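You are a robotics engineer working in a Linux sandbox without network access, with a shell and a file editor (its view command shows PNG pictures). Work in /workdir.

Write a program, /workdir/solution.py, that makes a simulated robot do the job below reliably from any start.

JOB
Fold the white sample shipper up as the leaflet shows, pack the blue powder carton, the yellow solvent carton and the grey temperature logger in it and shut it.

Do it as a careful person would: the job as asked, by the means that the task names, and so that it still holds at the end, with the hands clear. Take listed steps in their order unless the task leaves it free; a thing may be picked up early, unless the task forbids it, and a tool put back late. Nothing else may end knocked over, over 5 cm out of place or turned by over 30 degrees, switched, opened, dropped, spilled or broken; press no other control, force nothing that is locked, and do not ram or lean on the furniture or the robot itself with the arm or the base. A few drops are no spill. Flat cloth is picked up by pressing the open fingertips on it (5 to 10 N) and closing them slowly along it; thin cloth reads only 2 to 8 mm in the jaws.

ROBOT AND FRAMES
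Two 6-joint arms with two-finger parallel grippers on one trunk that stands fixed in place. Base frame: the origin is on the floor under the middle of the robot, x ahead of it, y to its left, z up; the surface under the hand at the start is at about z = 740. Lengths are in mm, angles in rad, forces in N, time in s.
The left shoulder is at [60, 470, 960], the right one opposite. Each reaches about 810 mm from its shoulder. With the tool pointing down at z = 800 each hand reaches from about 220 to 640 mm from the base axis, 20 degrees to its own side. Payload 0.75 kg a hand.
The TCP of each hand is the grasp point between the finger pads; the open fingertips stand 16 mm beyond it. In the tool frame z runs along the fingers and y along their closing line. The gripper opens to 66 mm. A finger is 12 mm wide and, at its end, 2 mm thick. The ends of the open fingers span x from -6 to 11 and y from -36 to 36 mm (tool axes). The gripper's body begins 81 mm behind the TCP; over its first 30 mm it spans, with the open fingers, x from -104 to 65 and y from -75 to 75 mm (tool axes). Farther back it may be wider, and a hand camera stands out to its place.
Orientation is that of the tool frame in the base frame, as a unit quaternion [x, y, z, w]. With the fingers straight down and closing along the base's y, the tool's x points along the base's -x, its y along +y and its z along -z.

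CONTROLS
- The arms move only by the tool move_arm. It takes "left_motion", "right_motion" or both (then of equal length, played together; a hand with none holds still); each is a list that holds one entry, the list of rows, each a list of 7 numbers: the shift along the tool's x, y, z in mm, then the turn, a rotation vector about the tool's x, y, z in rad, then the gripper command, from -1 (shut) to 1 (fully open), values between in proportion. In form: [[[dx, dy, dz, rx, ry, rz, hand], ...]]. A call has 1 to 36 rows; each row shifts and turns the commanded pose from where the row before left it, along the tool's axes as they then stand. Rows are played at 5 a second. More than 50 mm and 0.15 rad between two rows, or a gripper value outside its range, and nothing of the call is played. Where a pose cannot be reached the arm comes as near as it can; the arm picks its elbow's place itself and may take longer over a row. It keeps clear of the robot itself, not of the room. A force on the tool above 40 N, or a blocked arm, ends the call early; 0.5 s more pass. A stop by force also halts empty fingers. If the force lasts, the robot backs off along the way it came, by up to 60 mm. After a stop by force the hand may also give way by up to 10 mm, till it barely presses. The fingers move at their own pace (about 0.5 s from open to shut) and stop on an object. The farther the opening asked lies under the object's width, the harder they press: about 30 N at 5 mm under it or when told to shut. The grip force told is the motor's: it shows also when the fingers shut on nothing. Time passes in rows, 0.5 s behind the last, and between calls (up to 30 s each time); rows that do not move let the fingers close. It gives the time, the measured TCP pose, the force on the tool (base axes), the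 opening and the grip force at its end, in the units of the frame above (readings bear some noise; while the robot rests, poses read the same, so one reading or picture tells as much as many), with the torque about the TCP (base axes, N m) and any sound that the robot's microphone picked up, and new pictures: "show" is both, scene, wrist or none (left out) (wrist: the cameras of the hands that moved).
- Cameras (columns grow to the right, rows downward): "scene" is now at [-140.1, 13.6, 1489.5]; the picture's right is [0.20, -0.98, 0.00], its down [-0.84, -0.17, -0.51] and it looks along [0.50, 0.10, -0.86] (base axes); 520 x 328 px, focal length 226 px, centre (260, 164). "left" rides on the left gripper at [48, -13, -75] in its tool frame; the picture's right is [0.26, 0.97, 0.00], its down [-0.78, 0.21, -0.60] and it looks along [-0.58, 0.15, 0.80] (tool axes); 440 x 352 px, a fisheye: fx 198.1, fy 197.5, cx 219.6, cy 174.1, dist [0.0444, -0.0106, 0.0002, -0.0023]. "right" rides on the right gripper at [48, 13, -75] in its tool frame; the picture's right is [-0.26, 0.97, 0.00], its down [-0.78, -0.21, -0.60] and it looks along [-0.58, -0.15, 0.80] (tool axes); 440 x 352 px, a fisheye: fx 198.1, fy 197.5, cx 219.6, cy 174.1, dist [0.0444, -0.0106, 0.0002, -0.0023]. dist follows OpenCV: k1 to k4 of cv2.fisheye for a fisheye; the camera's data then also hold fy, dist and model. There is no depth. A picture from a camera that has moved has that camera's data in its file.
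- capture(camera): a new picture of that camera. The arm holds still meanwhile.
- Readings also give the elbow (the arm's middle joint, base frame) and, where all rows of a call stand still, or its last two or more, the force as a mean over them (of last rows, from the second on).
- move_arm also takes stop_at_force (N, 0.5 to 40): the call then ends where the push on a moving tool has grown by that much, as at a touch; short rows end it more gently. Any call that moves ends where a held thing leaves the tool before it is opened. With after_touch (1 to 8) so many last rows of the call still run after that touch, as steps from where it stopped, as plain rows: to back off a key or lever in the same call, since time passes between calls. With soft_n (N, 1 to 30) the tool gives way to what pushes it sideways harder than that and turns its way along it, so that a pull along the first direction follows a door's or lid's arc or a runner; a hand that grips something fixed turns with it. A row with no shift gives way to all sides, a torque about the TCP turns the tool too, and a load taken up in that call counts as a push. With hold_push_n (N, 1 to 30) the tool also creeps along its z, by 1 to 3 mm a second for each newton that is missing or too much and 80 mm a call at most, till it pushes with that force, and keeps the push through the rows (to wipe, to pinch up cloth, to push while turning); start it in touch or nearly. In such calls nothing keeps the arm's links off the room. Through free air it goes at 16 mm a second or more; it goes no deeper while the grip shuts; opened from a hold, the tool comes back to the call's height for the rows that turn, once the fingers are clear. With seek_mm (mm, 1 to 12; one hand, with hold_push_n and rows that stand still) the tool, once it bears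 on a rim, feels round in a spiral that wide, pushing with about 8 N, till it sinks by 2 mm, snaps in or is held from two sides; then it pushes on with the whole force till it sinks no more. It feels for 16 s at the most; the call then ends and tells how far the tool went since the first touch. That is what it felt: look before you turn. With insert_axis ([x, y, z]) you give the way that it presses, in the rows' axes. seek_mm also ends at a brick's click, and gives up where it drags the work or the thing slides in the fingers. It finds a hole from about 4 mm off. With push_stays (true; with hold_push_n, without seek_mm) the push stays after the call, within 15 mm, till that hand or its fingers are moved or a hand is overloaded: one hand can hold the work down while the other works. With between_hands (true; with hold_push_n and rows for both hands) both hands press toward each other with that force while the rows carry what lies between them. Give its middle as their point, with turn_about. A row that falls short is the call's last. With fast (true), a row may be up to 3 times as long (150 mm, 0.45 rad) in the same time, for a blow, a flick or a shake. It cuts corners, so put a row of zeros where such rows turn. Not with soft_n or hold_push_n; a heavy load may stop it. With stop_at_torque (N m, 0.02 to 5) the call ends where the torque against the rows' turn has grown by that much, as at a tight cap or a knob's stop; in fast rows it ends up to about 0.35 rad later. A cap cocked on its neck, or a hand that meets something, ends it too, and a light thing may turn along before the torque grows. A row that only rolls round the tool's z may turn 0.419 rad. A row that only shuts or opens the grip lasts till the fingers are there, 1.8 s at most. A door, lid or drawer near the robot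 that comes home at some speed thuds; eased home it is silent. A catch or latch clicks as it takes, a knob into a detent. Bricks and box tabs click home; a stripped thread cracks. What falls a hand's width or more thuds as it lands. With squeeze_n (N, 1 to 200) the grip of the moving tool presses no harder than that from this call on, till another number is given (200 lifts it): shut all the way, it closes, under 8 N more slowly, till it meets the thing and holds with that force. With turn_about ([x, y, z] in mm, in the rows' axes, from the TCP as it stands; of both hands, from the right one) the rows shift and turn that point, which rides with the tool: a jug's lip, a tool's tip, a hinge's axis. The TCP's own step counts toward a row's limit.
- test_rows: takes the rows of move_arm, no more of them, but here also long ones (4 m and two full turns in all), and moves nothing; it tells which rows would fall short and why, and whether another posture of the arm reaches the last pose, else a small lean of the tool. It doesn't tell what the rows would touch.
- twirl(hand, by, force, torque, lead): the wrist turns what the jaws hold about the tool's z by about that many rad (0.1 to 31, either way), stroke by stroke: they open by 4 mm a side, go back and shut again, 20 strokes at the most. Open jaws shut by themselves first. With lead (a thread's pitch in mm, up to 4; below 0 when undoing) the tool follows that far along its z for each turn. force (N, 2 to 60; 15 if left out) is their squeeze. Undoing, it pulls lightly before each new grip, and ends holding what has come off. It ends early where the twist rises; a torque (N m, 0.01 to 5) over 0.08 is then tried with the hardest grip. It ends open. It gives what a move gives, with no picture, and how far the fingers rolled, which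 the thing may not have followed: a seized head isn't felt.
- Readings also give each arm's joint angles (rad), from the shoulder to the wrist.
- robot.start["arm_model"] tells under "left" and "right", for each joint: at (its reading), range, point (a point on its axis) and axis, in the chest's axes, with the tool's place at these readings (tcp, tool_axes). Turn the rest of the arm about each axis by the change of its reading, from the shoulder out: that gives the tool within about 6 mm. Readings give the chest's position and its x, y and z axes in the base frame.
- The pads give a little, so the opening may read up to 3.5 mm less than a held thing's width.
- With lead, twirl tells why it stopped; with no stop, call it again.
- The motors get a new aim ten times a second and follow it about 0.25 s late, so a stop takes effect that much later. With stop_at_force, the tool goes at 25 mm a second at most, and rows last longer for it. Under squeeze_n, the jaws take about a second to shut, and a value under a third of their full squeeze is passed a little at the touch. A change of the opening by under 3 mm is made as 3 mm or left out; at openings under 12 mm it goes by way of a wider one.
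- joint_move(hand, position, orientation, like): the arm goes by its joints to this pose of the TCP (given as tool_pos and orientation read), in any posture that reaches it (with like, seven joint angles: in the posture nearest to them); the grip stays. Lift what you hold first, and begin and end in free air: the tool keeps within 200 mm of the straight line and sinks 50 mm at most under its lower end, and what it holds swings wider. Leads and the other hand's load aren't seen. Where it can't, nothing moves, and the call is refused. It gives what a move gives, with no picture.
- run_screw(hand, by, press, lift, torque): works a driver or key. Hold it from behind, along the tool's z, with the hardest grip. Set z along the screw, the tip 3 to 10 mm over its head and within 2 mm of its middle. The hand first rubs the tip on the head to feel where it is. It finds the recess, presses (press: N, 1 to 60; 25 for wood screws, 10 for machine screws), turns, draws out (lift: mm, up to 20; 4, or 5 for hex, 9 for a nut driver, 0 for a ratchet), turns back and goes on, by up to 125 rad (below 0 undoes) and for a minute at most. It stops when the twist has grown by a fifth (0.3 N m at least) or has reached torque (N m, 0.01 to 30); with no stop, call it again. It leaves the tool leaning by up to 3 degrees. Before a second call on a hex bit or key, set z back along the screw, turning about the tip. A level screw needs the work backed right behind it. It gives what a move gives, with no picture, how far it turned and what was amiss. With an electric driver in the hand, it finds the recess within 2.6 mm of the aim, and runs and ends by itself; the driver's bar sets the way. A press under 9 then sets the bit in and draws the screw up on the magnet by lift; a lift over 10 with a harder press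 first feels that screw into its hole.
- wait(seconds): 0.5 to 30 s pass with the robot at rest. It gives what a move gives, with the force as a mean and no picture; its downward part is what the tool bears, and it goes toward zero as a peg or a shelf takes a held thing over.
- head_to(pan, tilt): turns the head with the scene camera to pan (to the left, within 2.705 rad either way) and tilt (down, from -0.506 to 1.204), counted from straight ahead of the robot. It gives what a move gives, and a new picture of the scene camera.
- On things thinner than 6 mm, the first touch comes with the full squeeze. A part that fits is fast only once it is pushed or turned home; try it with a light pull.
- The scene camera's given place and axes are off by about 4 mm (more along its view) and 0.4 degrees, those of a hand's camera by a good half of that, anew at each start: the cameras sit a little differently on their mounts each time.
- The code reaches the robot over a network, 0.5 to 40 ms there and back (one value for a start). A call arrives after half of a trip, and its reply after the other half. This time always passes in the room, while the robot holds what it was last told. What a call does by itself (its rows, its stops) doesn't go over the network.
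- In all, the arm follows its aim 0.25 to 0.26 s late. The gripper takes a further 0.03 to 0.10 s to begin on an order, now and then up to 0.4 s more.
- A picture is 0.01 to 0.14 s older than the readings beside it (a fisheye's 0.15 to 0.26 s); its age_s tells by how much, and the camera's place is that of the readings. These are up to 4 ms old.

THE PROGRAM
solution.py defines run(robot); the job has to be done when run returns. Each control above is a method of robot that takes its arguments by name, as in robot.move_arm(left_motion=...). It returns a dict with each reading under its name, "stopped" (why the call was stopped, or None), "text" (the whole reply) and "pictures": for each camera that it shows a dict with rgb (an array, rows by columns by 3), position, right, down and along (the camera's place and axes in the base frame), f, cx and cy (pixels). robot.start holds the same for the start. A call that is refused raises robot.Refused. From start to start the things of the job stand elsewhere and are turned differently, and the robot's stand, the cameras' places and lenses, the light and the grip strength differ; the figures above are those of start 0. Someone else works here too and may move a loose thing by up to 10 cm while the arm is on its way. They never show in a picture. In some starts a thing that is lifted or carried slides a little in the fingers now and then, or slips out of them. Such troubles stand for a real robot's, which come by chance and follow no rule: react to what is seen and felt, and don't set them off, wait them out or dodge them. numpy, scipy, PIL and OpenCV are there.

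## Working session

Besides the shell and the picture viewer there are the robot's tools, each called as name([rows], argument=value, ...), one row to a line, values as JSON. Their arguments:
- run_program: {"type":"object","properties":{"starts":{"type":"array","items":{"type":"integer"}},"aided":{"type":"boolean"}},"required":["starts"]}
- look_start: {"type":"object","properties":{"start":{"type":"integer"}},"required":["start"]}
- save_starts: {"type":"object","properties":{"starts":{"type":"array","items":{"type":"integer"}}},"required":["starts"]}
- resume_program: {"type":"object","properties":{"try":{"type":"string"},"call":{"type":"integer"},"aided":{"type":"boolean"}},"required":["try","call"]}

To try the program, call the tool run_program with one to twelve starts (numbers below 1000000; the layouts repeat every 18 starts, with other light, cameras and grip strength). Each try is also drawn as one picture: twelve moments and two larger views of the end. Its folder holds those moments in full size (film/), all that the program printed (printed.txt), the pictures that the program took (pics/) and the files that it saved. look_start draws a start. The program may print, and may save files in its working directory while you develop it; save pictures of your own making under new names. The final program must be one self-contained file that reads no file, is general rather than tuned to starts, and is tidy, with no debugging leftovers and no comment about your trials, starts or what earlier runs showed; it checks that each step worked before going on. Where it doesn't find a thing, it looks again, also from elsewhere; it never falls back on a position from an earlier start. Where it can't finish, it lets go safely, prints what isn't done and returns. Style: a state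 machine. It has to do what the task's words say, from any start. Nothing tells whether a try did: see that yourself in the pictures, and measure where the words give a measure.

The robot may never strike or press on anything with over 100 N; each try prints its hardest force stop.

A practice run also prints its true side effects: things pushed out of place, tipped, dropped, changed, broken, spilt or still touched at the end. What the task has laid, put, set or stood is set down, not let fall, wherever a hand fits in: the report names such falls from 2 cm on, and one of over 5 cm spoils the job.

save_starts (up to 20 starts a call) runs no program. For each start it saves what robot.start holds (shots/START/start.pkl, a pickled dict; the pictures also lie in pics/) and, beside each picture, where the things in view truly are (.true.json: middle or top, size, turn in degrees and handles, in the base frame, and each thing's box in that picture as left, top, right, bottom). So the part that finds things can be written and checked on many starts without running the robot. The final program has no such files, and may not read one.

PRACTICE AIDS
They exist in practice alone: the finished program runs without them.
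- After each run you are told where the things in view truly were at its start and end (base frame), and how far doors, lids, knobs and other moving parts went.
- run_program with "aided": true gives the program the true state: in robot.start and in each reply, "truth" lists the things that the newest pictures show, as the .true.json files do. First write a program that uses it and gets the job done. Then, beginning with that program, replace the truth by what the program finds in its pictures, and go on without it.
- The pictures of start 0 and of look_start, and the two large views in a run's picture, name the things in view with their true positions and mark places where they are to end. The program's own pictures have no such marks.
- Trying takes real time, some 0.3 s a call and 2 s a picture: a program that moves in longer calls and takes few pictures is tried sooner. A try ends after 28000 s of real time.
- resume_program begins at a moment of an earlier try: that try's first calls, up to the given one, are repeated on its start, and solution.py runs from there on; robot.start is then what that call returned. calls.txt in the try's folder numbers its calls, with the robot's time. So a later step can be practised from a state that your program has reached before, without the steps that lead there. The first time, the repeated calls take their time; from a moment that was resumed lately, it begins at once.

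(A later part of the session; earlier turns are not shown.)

run_program(starts=[0], aided=true)

```text
start 0: the program ran to its end; ended at 33 s after 43 calls; force stops 0; side effects: none; picture: runs/002_start0/film.png
truly, at the start (base frame, mm): white sample shipper middle [362.0, 279.0, 741.0], turned 6.0 degrees; blue powder carton middle [318.0, -79.0, 755.0], turned 115.0 degrees; white sample shipper inside top [362.0, 281.0, 743.0], turned 6.0 degrees; yellow solvent carton middle [312.0, 22.0, 755.0], turned 53.0 degrees; grey temperature logger middle [233.0, -63.0, 749.0], turned 54.0 degrees; white sample shipper inner wall middle [375.0, 149.0, 741.0], turned to 0.0 degrees (shut 90.0, open 0.0); white sample shipper left front ear middle [263.0, 186.0, 741.0], turned to -0.0 degrees (shut 90.0, open 0.0); white sample shipper wall top middle [372.0, 174.0, 741.0], turned to -0.0 degrees (shut 90.0, open 0.0); white sample shipper front wall middle [370.0, 198.0, 741.0], turned to -0.0 degrees (shut 90.0, open 0.0); white sample shipper right back ear middle [462.0, 369.0, 741.0], turned to 0.0 degrees (shut 90.0, open 0.0); white sample shipper right lid wing middle [444.0, 446.0, 741.0], turned to 0.0 degrees (shut 90.0, open 0.0); white sample shipper back wall middle [354.0, 359.0, 741.0], turned to -0.0 degrees (shut 90.0, open 0.0); white sample shipper right side middle [470.0, 289.0, 741.0], turned to 0.0 degrees (shut 90.0, open 0.0); white sample shipper lid middle [347.0, 434.0, 741.0], turned to -0.0 degrees (shut 90.0, open 0.0); white sample shipper left side middle [254.0, 268.0, 741.0], turned to 0.0 degrees (shut 90.0, open 0.0); white sample shipper lid flap middle [340.0, 505.0, 741.0], turned to 0.0 degrees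 (shut 90.0, open 0.0)
truly, at the end (base frame, mm): white sample shipper middle [362.0, 279.0, 741.0], turned 6.0 degrees; blue powder carton middle [318.0, -79.0, 755.0], turned 115.0 degrees; white sample shipper inside top [362.0, 281.0, 743.0], turned 6.0 degrees; yellow solvent carton middle [312.0, 22.0, 755.0], turned 53.0 degrees; grey temperature logger middle [233.0, -63.0, 749.0], turned 54.0 degrees; white sample shipper lid flap middle [340.0, 505.0, 741.0], turned to 0.0 degrees (shut 90.0, open 0.0); white sample shipper right lid wing middle [444.0, 446.0, 741.0], turned to 0.0 degrees (shut 90.0, open 0.0); white sample shipper lid middle [347.0, 434.0, 741.0], turned to -0.0 degrees (shut 90.0, open 0.0); white sample shipper left lid wing middle [249.0, 428.0, 741.0], turned to 0.0 degrees (shut 90.0, open 0.0); white sample shipper right back ear middle [462.0, 369.0, 741.0], turned to 0.0 degrees (shut 90.0, open 0.0); white sample shipper back wall middle [354.0, 359.0, 741.0], turned to -0.0 degrees (shut 90.0, open 0.0); white sample shipper left back ear middle [247.0, 348.0, 741.0], turned to 0.0 degrees (shut 90.0, open 0.0); white sample shipper right side middle [470.0, 289.0, 741.0], turned to 0.0 degrees (shut 90.0, open 0.0); white sample shipper left side middle [254.0, 268.0, 741.0], turned to 0.0 degrees (shut 90.0, open 0.0); shipper leaflet middle [725.0, 333.0, 873.0], turned -87.0 degrees; white sample shipper right front ear middle [478.0, 207.0, 741.0], turned to -0.0 degrees (shut 90.0, open 0.0)
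truly, parts that move: white sample shipper inner wall turns from 90 (shut) to 0 (open) degrees: 0 at the start, 0 to 0 on the way, 0 at the end; white sample shipper left front ear turns from 90 (shut) to 0 (open) degrees: -0 at the start, -0 to -0 on the way, -0 at the end; white sample shipper wall top turns from 90 (shut) to 0 (open) degrees: -0 at the start, -0 to -0 on the way, -0 at the end; white sample shipper front wall turns from 90 (shut) to 0 (open) degrees: -0 at the start, -0 to -0 on the way, -0 at the end; white sample shipper right back ear turns from 90 (shut) to 0 (open) degrees: 0 at the start, 0 to 0 on the way, 0 at the end; white sample shipper right lid wing turns from 90 (shut) to 0 (open) degrees: 0 at the start, 0 to 0 on the way, 0 at the end; white sample shipper back wall turns from 90 (shut) to 0 (open) degrees: -0 at the start, -0 to -0 on the way, -0 at the end; white sample shipper right side turns from 90 (shut) to 0 (open) degrees: 0 at the start, 0 to 0 on the way, 0 at the end
ht_tool_pos: [300.8, -246.2, 996.9]
right_orientation: [-0.001, 1.0, -0.003, -0.004]
right_contact_force: [7.7, 7.8, 2.5]
right_wrist_torque: [-0.29, 0.17, 0.03]
right_width: 66.0
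right_finger_force: 0.0
right_joint angles: [0.747, -0.07, 0.0, 1.866, 0.003, 1.356, 0.744]
right_elbow: [88.0, -443.8, 1263.0]
right joints allow a turn about the tool's z of: [2.269, -3.665]
chest position: [0.0, 0.0, 960.2]
chest axes: [[1.0, 0.0, 0.0], [0.0, 1.0, 0.0], [0.0, 0.0, 1.0]]
head pan, tilt: [0.201, 1.033]
[ 300.9 -247.7  996.3]
[ 300.9 -247.8  996.3]
[ 300.8 -247.9  996.3]
[ 299.7 -248.5  997. ]
[ 298.5 -249.   997.3]
[ 295.7 -249.8  997.4]
[ 293.5 -249.6  997.2]
[ 291.4 -250.6  996.9]
left want [ 647.5  440.  1010. ] got [ 644.6  439.4 1011.2] rot err [ 0.1  0.4 -0.1] None 9.9 [-7.3, 0.2, -0.7]
left want [625. 440. 920.] got [629.9 439.7 926.6] rot err [ 0.4 -0.9  0.1] None 11.1 [1.5, -0.6, 3.9]
left want [ 647.5  350.  1010. ] got [ 645.2  353.2 1003.1] rot err [-0.4  0.4 -0.4] None 12.4 [-13.0, 3.9, -2.3]
left want [625. 350. 920.] got [628.5 349.7 924.8] rot err [-0.1 -0.2  0.1] None 13.6 [1.9, 0.2, 4.0]
left want [ 647.5  260.  1010. ] got [ 643.6  259.5 1004. ] rot err [-0.   0.1  0.4] None 15.0 [-14.7, 5.7, -3.6]
left want [625. 260. 920.] got [628.2 259.  917.3] rot err [-0.3  0.7 -0.1] None 16.2 [6.0, -1.4, 2.1]
left want [ 647.5  190.  1010. ] got [ 644.   191.4 1011.8] rot err [-0.4 -0.3 -0. ] None 17.4 [-14.8, 9.3, -4.2]
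left want [625. 190. 920.] got [627.1 189.8 901.1] rot err [-0.6  1.6  0.5] None 18.6 [16.4, -9.8, -1.3]
left want [560. 340. 900.] got [560.3 337.2 901.3] rot err [ 0.5 -0.4 -0.2] None 20.2 [11.9, -3.7, -2.9]
left want [600. 340. 830.] got [599.6 339.7 846.2] rot err [ 0.6 -1.2 -0.3] None 21.4 [-8.8, 2.6, 2.9]
left want [400. 200. 850.] got [405.2 202.6 848.1] rot err [-0.4 -1.3  0. ] None 23.6 [-10.0, 6.3, 0.7]
left want [400. 320. 850.] got [396.2 315.7 839.8] rot err [-0.2  2.2 -0.2] None 24.8 [11.4, -4.6, -4.2]
left want [400. 440. 850.] got [399.6 439.9 850.1] rot err [ 0.6 -0.   0.3] None 26.2 [11.3, -1.0, -3.3]
left want [480. 440. 850.] got [479.1 440.7 860.6] rot err [ 0.5 -1.5  0.2] None 27.4 [-11.9, 0.4, -0.1]
left want [480. 320. 850.] got [481.3 323.6 848.8] rot err [-0.5 -0.5 -0.2] None 28.8 [-14.0, 3.9, 0.2]
left want [480. 200. 850.] got [482.4 200.2 848.8] rot err [-0.2  0.4 -0. ] None 30.3 [-13.2, 7.2, 0.8]
left want [ 400.  560. 1000.] got [398.8 555.5 992.1] rot err [ 0.8  1.4 -0.2] None 32.9 [10.3, 2.2, 1.3]
taken
```

```bash
cd /workdir; ls runs/002_start0 runs/002_start0/*/; head -30 runs/002_start0/printed.txt; head -20 runs/002_start0/calls.txt
```

```text
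runs/002_start0:
calls.txt
film
film.png
pics
printed.txt
solution.py

runs/002_start0/film/:
00_0s.png
01_6s.png
02_6s.png
03_11s.png
04_16s.png
05_21s.png
06_21s.png
07_27s.png
08_33s.png
09_33s.png
10_33s.png
11_33s.png

runs/002_start0/pics/:
000_left.json
000_left.png
000_right.json
000_right.png
000_scene.json
000_scene.png
012_left.json
012_left.png
015_left.json
015_left.png
017_left.json
017_left.png
019_left.json
019_left.png
021_left.json
021_left.png
024_left.json
024_left.png
026_left.json
026_left.png
028_left.json
028_left.png
030_left.json
030_left.png
033_left.json
033_left.png
035_left.json
035_left.png
037_left.json
037_left.png
039_left.json
039_left.png
042_left.json
042_left.png
044_left.json
044_left.png
046_left.json
046_left.png
049_scene.json
049_scene.png
time_s: 0.0
left_tool_pos: [436.4, 374.8, 1062.3]
left_orientation: [0.001, 1.0, 0.002, -0.005]
left_contact_force: [-0.5, 0.1, 0.8]
left_wrist_torque: [0.02, 0.04, 0.0]
left_width: 66.0
left_finger_force: 0.1
left_joint angles: [0.248, 0.105, 0.0, 1.433, -0.002, 1.614, 0.246]
left_elbow: [148.0, 447.8, 1252.0]
right_tool_pos: [289.6, 11.2, 972.5]
right_orientation: [-0.001, 1.0, -0.006, -0.003]
right_contact_force: [-1.2, -1.5, -0.5]
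right_wrist_torque: [0.08, -0.03, -0.01]
right_width: 66.0
right_finger_force: 0.1
right_joint angles: [1.126, 0.688, 0.0, 0.824, 0.0, 1.644, 1.122]
right_elbow: [162.0, -257.0, 1153.9]
chest position: [0.0, 0.0, 960.2]
chest axes: [[1.0, -0.0002, 0.0], [0.0002, 1.0, 0.0], [0.0, 0.0, 1.0]]
head pan, tilt: [0.201, 1.033]
right want [ 300. -250. 1000.] got [ 300.8 -246.2  996.9] rot err [ 0.3  0.5 -0.1] None 1.9 [7.7, 7.8, 2.5]
time_s: 1.9
left_tool_pos: [436.4, 374.8, 1062.3]
left_orientation: [0.001, 1.0, 0.002, -0.004]
left_contact_force: [-1.0, 0.8, 0.0]
left_wrist_torque: [0.05, 0.0, 0.01]
left_width: 66.0
left_finger_force: 0.1
left_joint angles: [0.248, 0.105, 0.0, 1.433, -0.002, 1.614, 0.246]
left_elbow: [148.0, 447.8, 1252.0]
1 1.9 s move_arm
2 2.7 s move_arm
3 3.4 s move_arm
4 4.2 s move_arm
5 4.9 s move_arm
6 5.7 s move_arm
7 6.4 s move_arm
8 7.2 s move_arm
9 7.9 s move_arm
10 9.9 s move_arm
11 9.9 s capture
12 11.1 s move_arm
13 11.1 s capture
14 12.4 s move_arm
15 12.5 s capture
16 13.6 s move_arm
17 13.6 s capture
18 15.0 s move_arm
19 15.0 s capture
20 16.2 s move_arm
```

View /workdir/runs/002_start0/film.png

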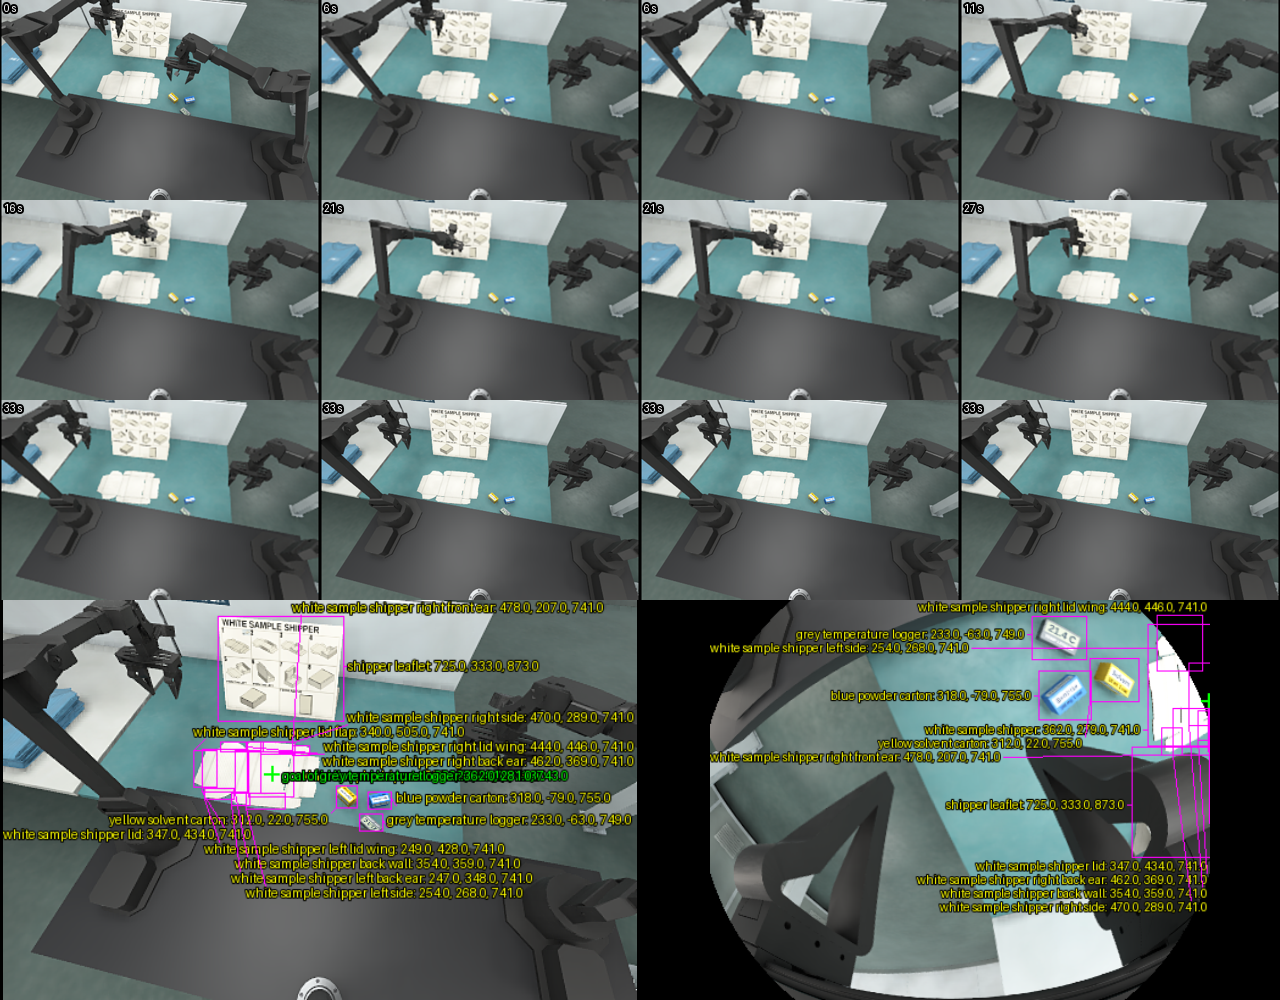

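```bash
cd /workdir; python3 -c "
import cv2,numpy as np
d='runs/002_start0/pics/'
ims=[cv2.rotate(cv2.imread(d+f'{i:03d}_left.png'),cv2.ROTATE_180) for i in (12,15,17,19,21,24,26,28,30,33)]
ims+= [ims[0]*0]*2
cv2.imwrite('tmp/a.png',np.vstack([np.hstack(ims[r*4:r*4+4]) for r in range(3)]))
ims=[cv2.rotate(cv2.imread(d+f'{i:03d}_left.png'),cv2.ROTATE_180) for i in (35,37,39,42,44,46)]
cv2.imwrite('tmp/b.png',np.vstack([np.hstack(ims[r*3:r*3+3]) for r in range(2)]))
"
```

```text
(no output)
```

View /workdir/tmp/a.png

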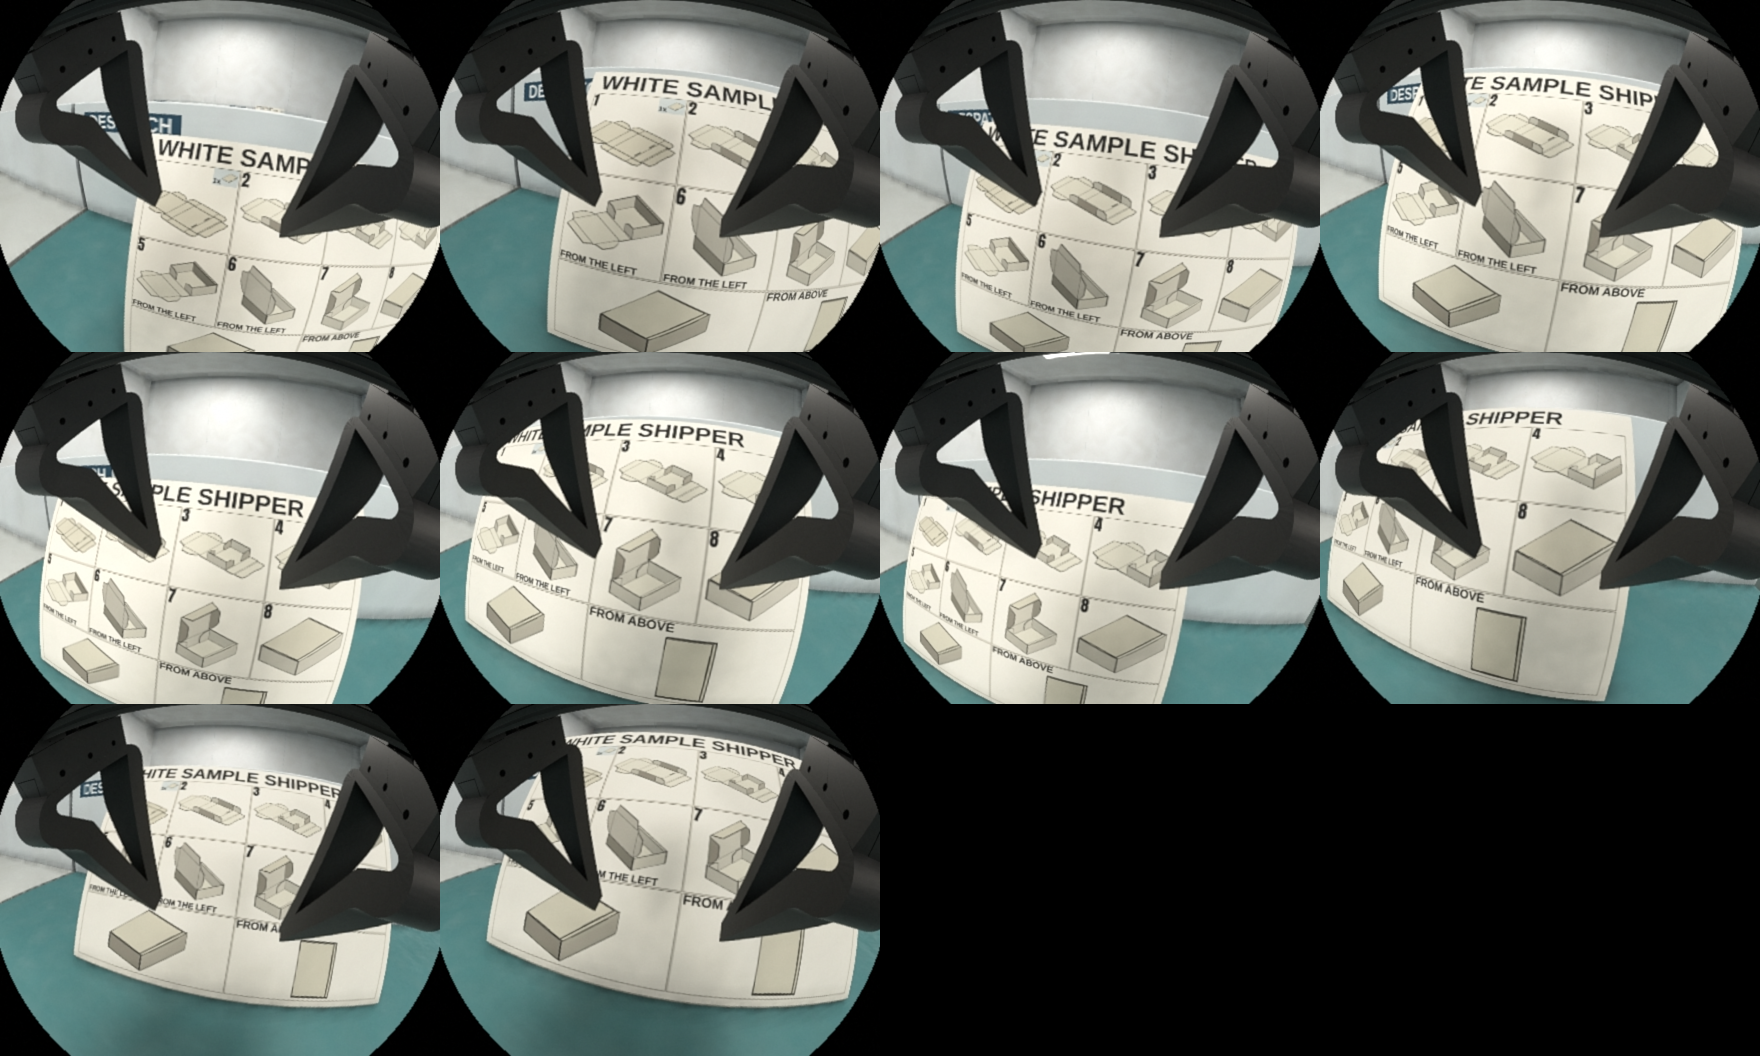

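View /workdir/tmp/b.png

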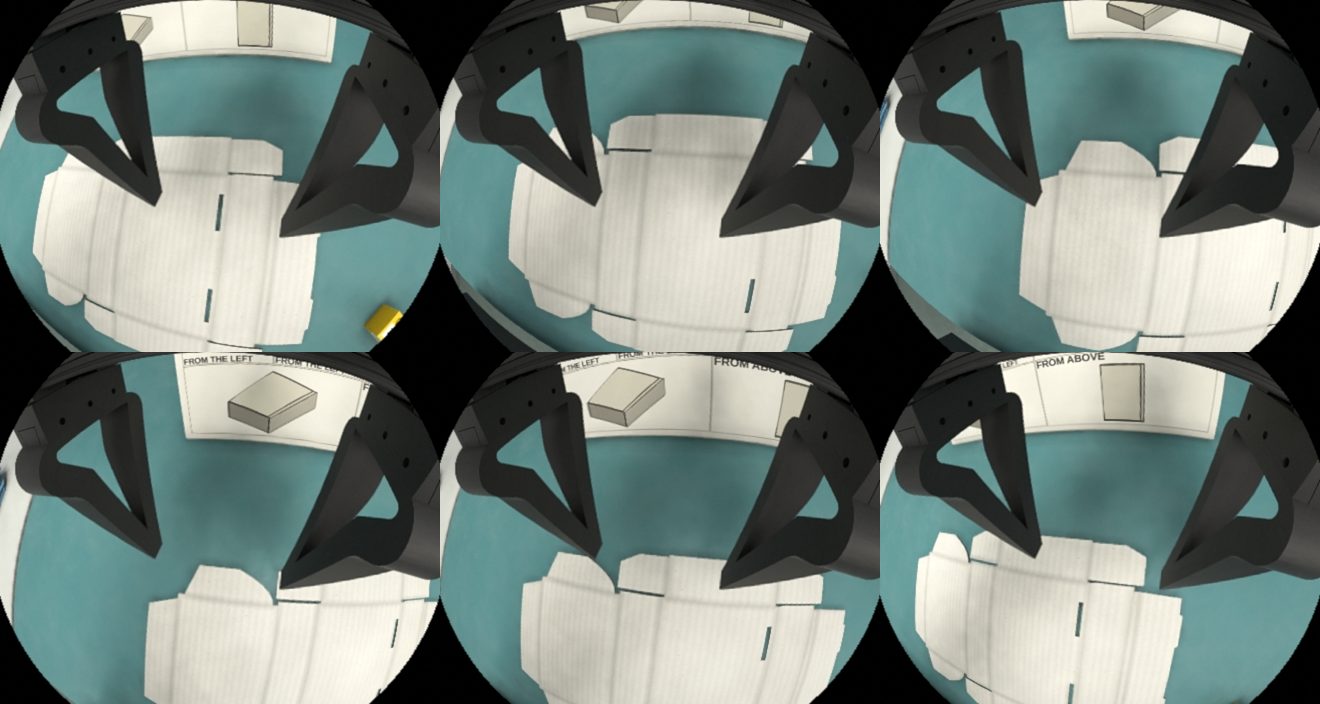

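```bash
cd /workdir; cat > vis.py <<'E'
import cv2,json,numpy as np
def load(path):
    c=json.load(open(path+'.json')); c={k:(np.array(v,float) if isinstance(v,list) else v) for k,v in c.items()}
    c['rgb']=cv2.imread(path+'.png')[:,:,::-1].copy(); return c
def project(c,P):
    d=np.asarray(P,float)-c['position']; x=d@c['right'];y=d@c['down'];z=d@c['along']
    if c.get('model')=='fisheye':
        r=np.hypot(x,y)+1e-9; th=np.arctan2(r,z);k=c['dist'];t2=th*th
        td=th*(1+t2*(k[0]+t2*(k[1]+t2*(k[2]+t2*k[3]))))
        return np.stack([c['cx']+c['f']*td*x/r,c['cy']+c['fy']*td*y/r],-1)
    return np.stack([c['cx']+c['f']*x/z,c['cy']+c['f']*y/z],-1)
def plane(c,o,u,v,w,h,s):
    a,b=np.meshgrid((np.arange(int(w*s))+.5)/s-w/2,(np.arange(int(h*s))+.5)/s-h/2)
    uv=project(c,np.array(o)+a[...,None]*np.array(u)+b[...,None]*np.array(v)).astype(np.float32)
    return cv2.remap(c['rgb'],uv[...,0],uv[...,1],cv2.INTER_CUBIC)
E
python3 -c "
from vis import *
d='runs/002_start0/pics/'
a=np.radians(-87);u=np.array([np.cos(a),np.sin(a),0]);n=np.array([-u[1],u[0],0]);t=np.radians(30)
v=-(n*np.sin(t)+np.array([0,0,np.cos(t)]))
ims=[]
for i,(du,dv) in [(15,(-155,-60)),(19,(-50,-60)),(24,(50,-60)),(28,(150,-60)),(15,(-155,35)),(33,(-50,35)),(24,(50,35)),(28,(150,35))]:
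    ims.append(plane(load(d+f'{i:03d}_left'),np.array([725,333,873])+u*du+v*dv,u,v,130,120,3.5))
cv2.imwrite('tmp/a.png',np.vstack([np.hstack(ims[r*4:r*4+4]) for r in range(2)])[:,:,::-1])
"
```

```text
(no output)
```

View /workdir/tmp/a.png

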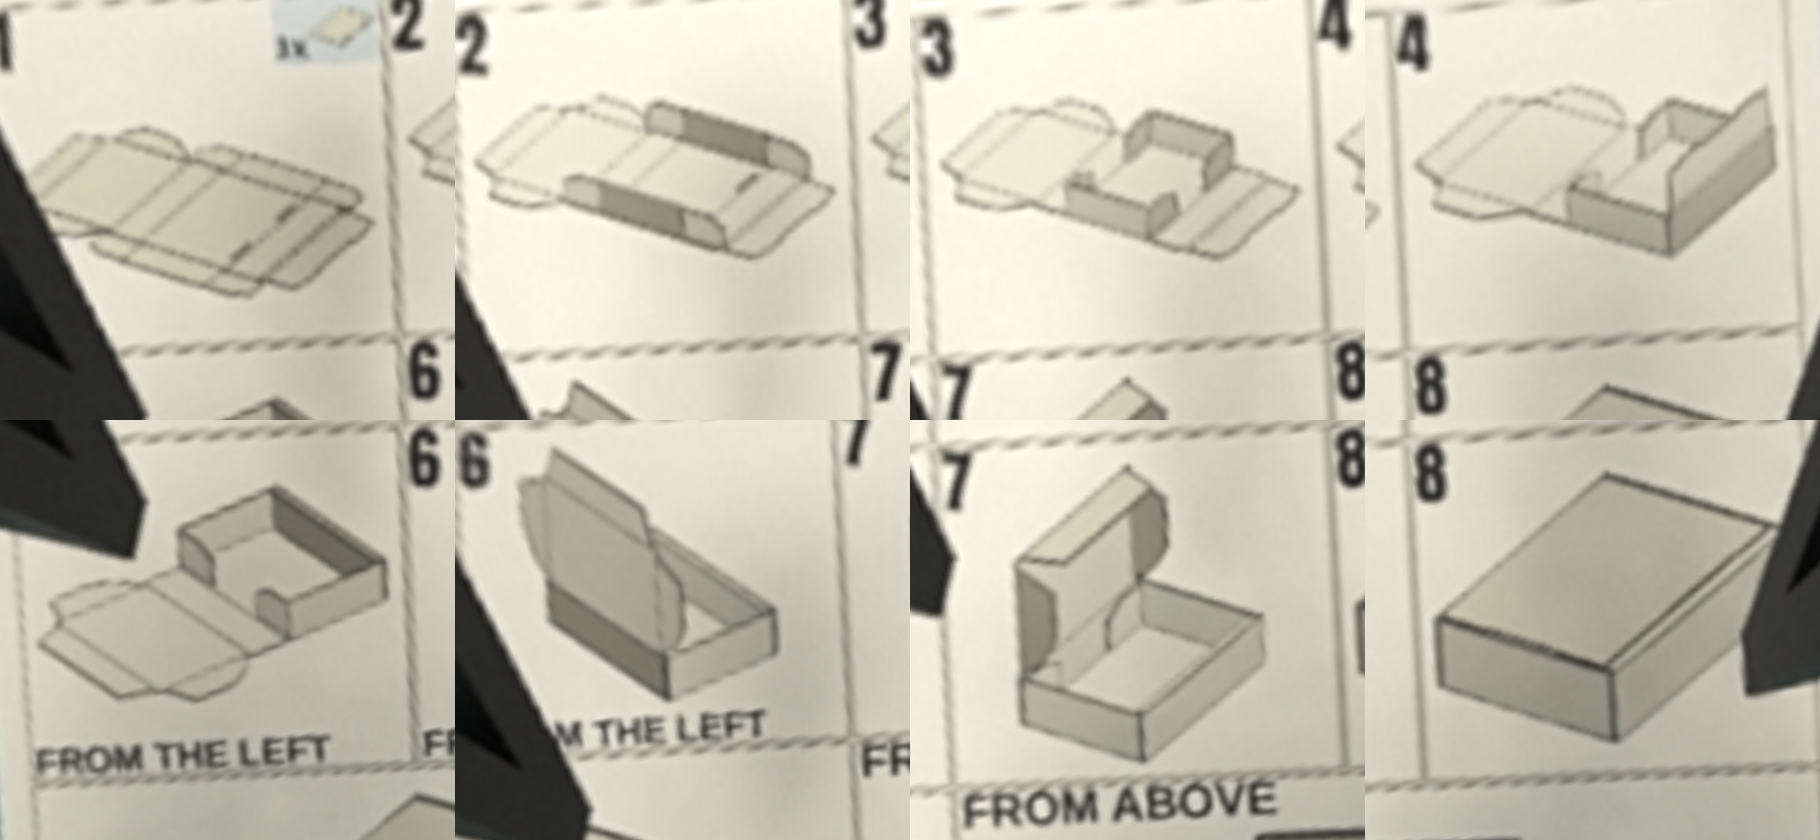

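```bash
cd /workdir; python3 -c "
import json,numpy as np,collections
acc=collections.defaultdict(list)
for i in range(18):
  seen={}
  for c in ('scene','left','right'):
    for x in json.load(open(f'shots/{i}/pics/000_{c}.true.json'))['things']: seen[x['name']]=x
  b=seen['white sample shipper']; a=np.radians(b['yaw']);R=np.array([[np.cos(a),-np.sin(a),0],[np.sin(a),np.cos(a),0],[0,0,1]]);o=np.array(b['centre'])
  for n,x in seen.items():
    if 'pivot' in x:
      acc[n].append(np.r_[R.T@(x['centre']-o),R.T@(x['pivot']-o),R.T@x['axis'],R.T@(x['handles'][0]-o) if 'handles' in x else [0,0,0]])
    if 'leaflet' in n: print(i,x['centre'],x['size'],x['yaw'],x.get('foot_top_z'), o, b['yaw'])
    if n not in acc and 'leaflet' not in n and 'shipper' not in n and 'carton' not in n and 'logger' not in n: print(i,x)
np.set_printoptions(precision=1,suppress=True,linewidth=200)
for n,v in acc.items(): print(n[21:].ljust(18),len(v),np.mean(v,0))
"
python3 -c "
from vis import *
d='runs/002_start0/pics/'
a=np.radians(6);u=np.array([np.cos(a),np.sin(a),0]);n=np.array([-u[1],u[0],0])
ims=[]
for i in (35,39,44,46):
    ims.append(plane(load(d+f'{i:03d}_left'),np.array([362,279,743])+n*50,-n,-u,440,300,2))
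cv2.imwrite('tmp/a.png',np.vstack([np.hstack(ims[r*2:r*2+2]) for r in range(2)])[:,:,::-1])
"
```

```text
inner wall         12 [  -0.1 -129.9    0.    -0.2 -108.8    0.    -1.     0.     0.    -0.1 -143.     0. ]
left front ear     16 [-107.9  -82.7    0.  -108.8  -55.6    0.    -1.     0.     0.   -99.1 -103.4    0. ]
wall top           15 [  -0.  -105.5    0.    -0.1 -101.9    0.    -1.     0.     0.     0.     0.     0. ]
front wall         17 [ -0.1 -80.7   0.   -0.2 -59.    0.   -1.    0.    0.    0.    0.    0. ]
right back ear     14 [107.9  80.1   0.  108.7  55.8   0.    1.   -0.    0.  103.7  98.3   0. ]
right lid wing     8 [ 97.4 158.9   0.   81.8 156.3   0.    0.   -1.    0.  108.9 168.7   0. ]
back wall          18 [-0.1 80.9  0.   0.  59.3  0.   1.  -0.   0.   0.   0.   0. ]
right side         16 [108.2   0.1   0.   86.5   0.1   0.   -0.   -1.    0.    0.    0.    0. ]
lid                18 [  0.1 156.3   0.   -0.  102.2   0.    1.   -0.    0.    0.    0.    0. ]
left side          15 [-108.1    0.1    0.   -86.7    0.2    0.     0.     1.     0.     0.     0.     0. ]
lid flap           9 [ -0.3 227.4   0.   -0.2 210.2   0.    1.    0.    0.   -0.2 237.1   0. ]
left back ear      15 [-107.8   80.2    0.  -108.7   55.9    0.     1.    -0.     0.   -99.2   98.4    0. ]
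left lid wing      13 [ -97.7  159.2    0.   -82.   156.5    0.    -0.     1.     0.  -108.9  168.7    0. ]
right front ear    12 [ 108.   -82.5    0.   108.7  -55.6    0.    -1.     0.     0.   103.8 -103.6    0. ]
```

View /workdir/tmp/a.png

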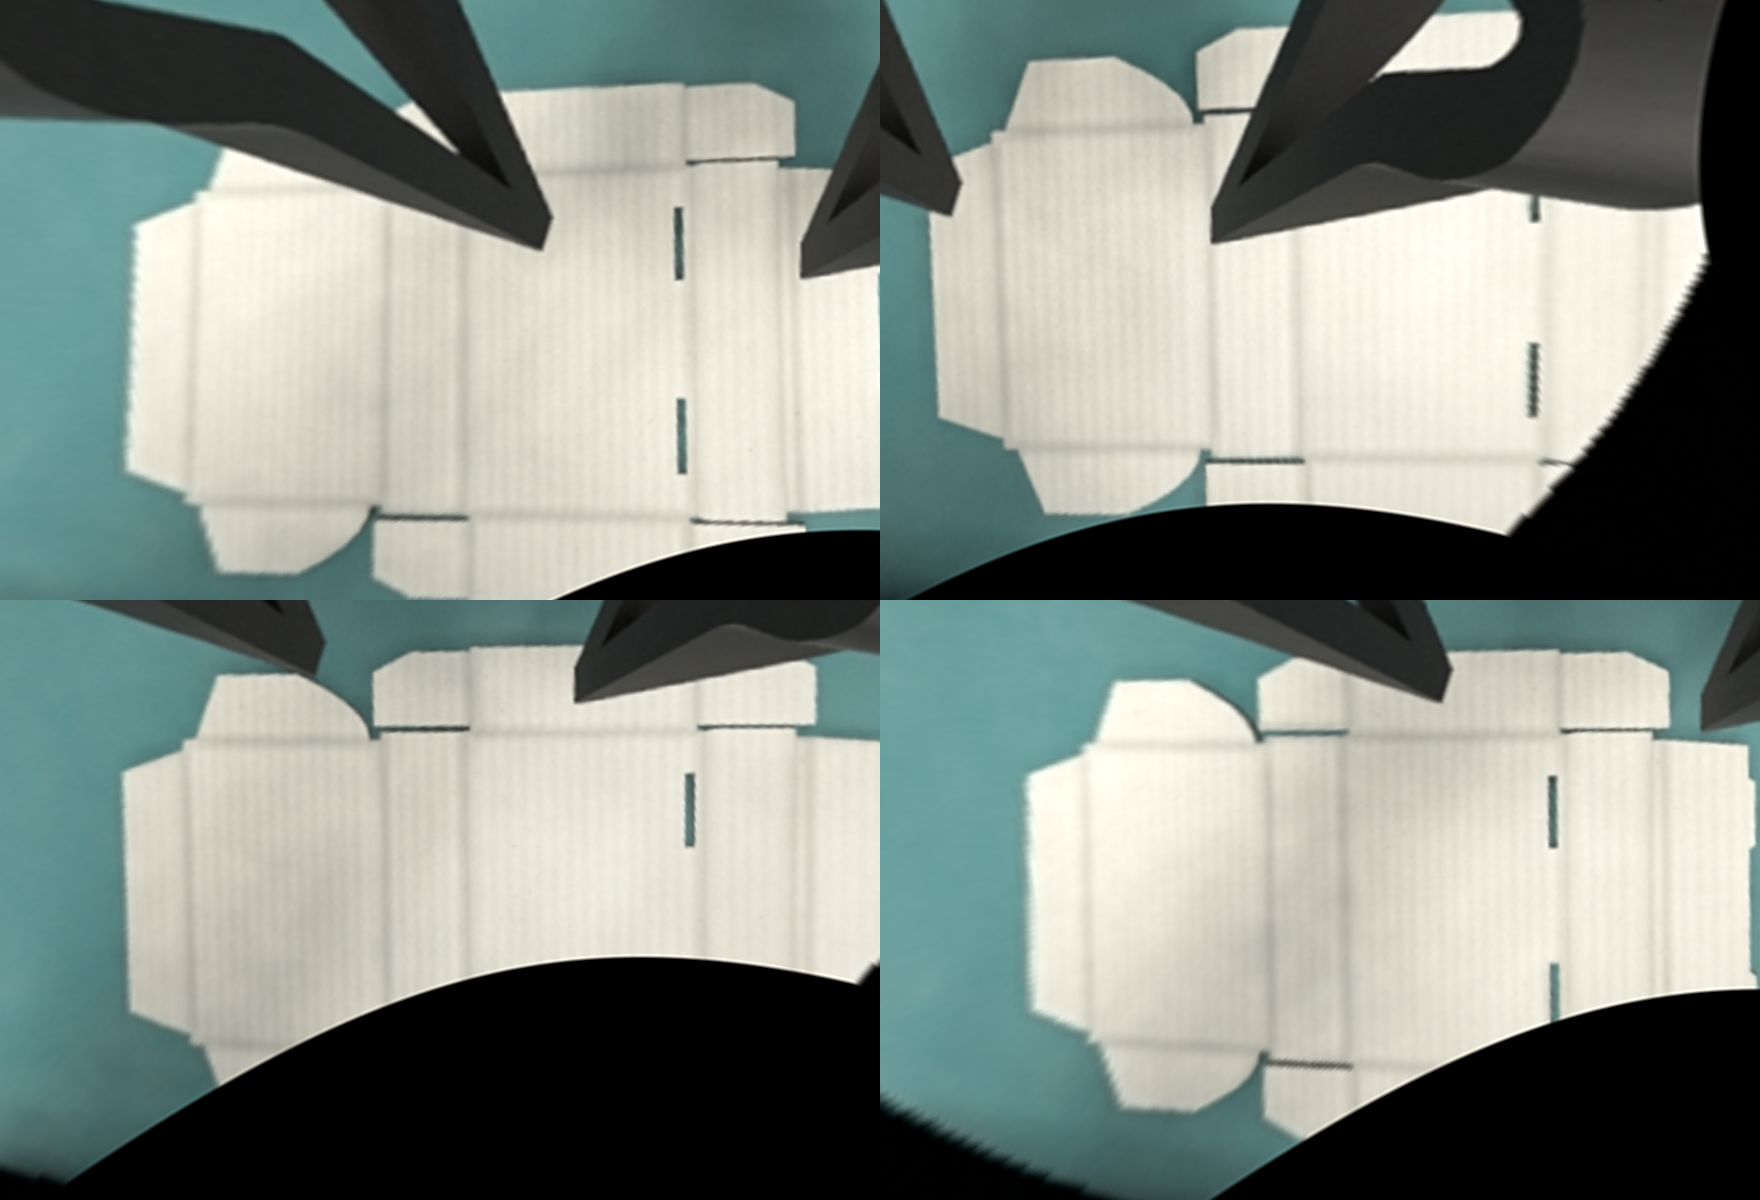

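```bash
cd /workdir; python3 -c "
from vis import *
ims=[]
for i in range(18):
    c=load(f'shots/{i}/pics/000_scene')
    s=0.3
    im=plane(c,[500,150,740],[0,-1,0],[-1,0,0],1300,1000,s).copy()
    px=lambda x,y:(int((650-(y-150))*s),int((500-(x-500))*s))
    for x in range(0,1001,100): cv2.line(im,px(x,-480),px(x,-500),(255,0,0),1)
    for x in (200,400,600,800):
      for y in (-400,-200,0,200,400,600): cv2.circle(im,px(x,y),1,(255,0,0),-1)
    for y in (470,-470): cv2.circle(im,px(60,y),int(600*s),(255,255,0),1)
    cv2.putText(im,str(i),(5,20),0,0.7,(255,0,255),2)
    ims.append(im)
ims+=[im*0]*2
cv2.imwrite('tmp/a.png',np.vstack([np.hstack(ims[r*5:r*5+5]) for r in range(4)])[:,:,::-1])
"; python3 -c "import mujoco" ; python3 -c "import matplotlib"; python3 -c "import numba"; python3 --version; which gcc g++ cc
```

```text
Python 3.13.15Traceback (most recent call last):
  File "<string>", line 1, in <module>
    import matplotlib
ModuleNotFoundError: No module named 'matplotlib'
Traceback (most recent call last):
  File "<string>", line 1, in <module>
    import numba
ModuleNotFoundError: No module named 'numba'
which: no gcc in (/usr/local/sbin:/usr/local/bin:/usr/sbin:/usr/bin:/sbin:/bin)
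which: no g++ in (/usr/local/sbin:/usr/local/bin:/usr/sbin:/usr/bin:/sbin:/bin)
which: no cc in (/usr/local/sbin:/usr/local/bin:/usr/sbin:/usr/bin:/sbin:/bin)
```

View /workdir/tmp/a.png

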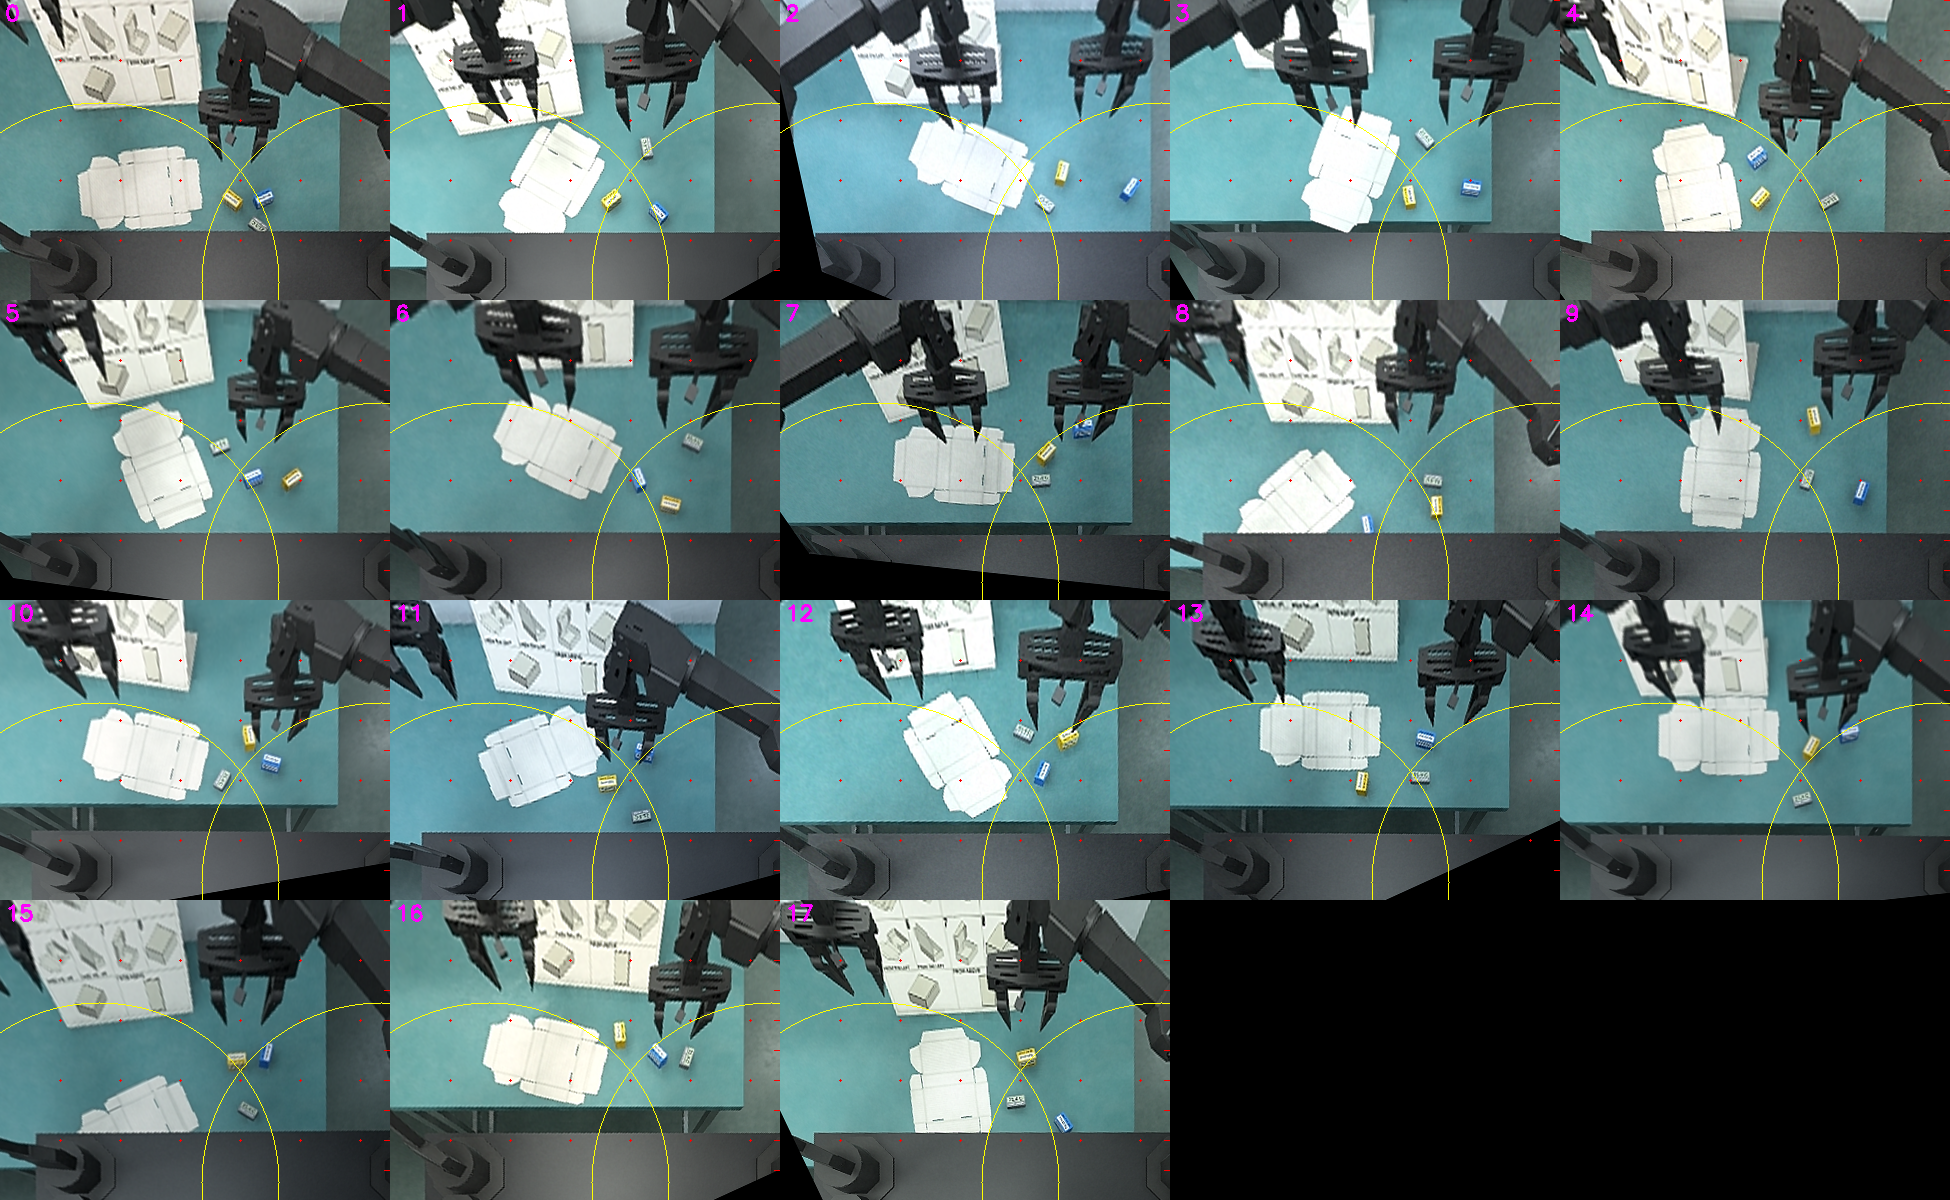

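```bash
cd /workdir
cat > solution.py <<'E'
import numpy as np, time, pickle
from scipy.spatial.transform import Rotation as Rot
np.set_printoptions(precision=1, suppress=True)
DOWN=np.array([[-1,0,0],[0,1,0],[0,0,-1.]])
Rx=lambda a:Rot.from_euler('x',a,degrees=True).as_matrix()
Ry=lambda a:Rot.from_euler('y',a,degrees=True).as_matrix()
Rz=lambda a:Rot.from_euler('z',a,degrees=True).as_matrix()
LOG=[]
class B:
    def __init__(s, robot):
        s.r=robot; s.last=robot.start
        s.cmd={h:s.pose(h) for h in('left','right')}
        s.g={'left':1,'right':1}
    def pose(s,h):
        return np.array(s.last[h+'_tool_pos'],float), Rot.from_quat(s.last[h+'_orientation']).as_matrix()
    def go(s,h,p,R,g=None,step=40,still=0,**kw):
        p0,R0=s.cmd[h]
        if g is not None: s.g[h]=g
        p=np.array(p,float)
        rv=Rot.from_matrix(R0.T@R).as_rotvec()
        n=int(max(1,np.ceil(np.linalg.norm(p-p0)/step),np.ceil(np.linalg.norm(rv)/0.14)))
        rows=[];Rc=R0
        for i in range(n):
            rows.append([*(Rc.T@(p-p0)/n),*(rv/n),s.g[h]]); Rc=Rc@Rot.from_rotvec(rv/n).as_matrix()
        rows+=[[0]*6+[s.g[h]]]*still
        s.last=s.r.move_arm(**{h+'_motion':[[[float(x) for x in r] for r in rows]]},**kw)
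        s.cmd[h]=(p,R)
        q,Q=s.pose(h)
        LOG.append((h,p,R,s.last))
        print(h,'want',p,'err',q-p,'rot err',np.degrees(Rot.from_matrix(Q@R.T).as_rotvec()),s.last['stopped'],s.last['time_s'],s.last[h+'_contact_force'])
def run(robot):
    b=B(robot)
    rng=np.random.default_rng(0)
    t=[x for x in robot.start['truth'] if x['name']=='white sample shipper'] if isinstance(robot.start['truth'],list) else None
    print(str(robot.start['truth'])[:300])
    c=np.array(t[0]['centre'])
    print(robot.test_rows(left_motion=[[[0,0,0,0,0,0,1]]])['text'])
    print(robot.test_rows(left_motion=[[[-600,0,0,0,0,0,1]]])['text'])
    b.go('right',[300,-300,1000],DOWN)
    for h in('left','right'):
        for i in range(16):
            if h=='left':
                p=c+[rng.uniform(-70,50),rng.uniform(-60,120),rng.uniform(60,160)]
                R=Rx(rng.uniform(-30,10))@Ry(rng.uniform(-15,20))@Rz(rng.uniform(-120,40))@DOWN
            else:
                p=c+[rng.uniform(-70,20),rng.uniform(-130,-60),rng.uniform(70,160)]
                R=Rx(rng.uniform(15,40))@Ry(rng.uniform(-20,0))@Rz(rng.uniform(20,120))@DOWN
            b.go(h,p,R,still=3,show='wrist',g=rng.choice([1,1,-1,0]))
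        b.go(h,[300,400 if h=='left' else -300,1000],DOWN)
    print(b.last['text'])
    pickle.dump((robot.start,LOG),open('log.pkl','wb'))
E
```

```text
(no output)
```

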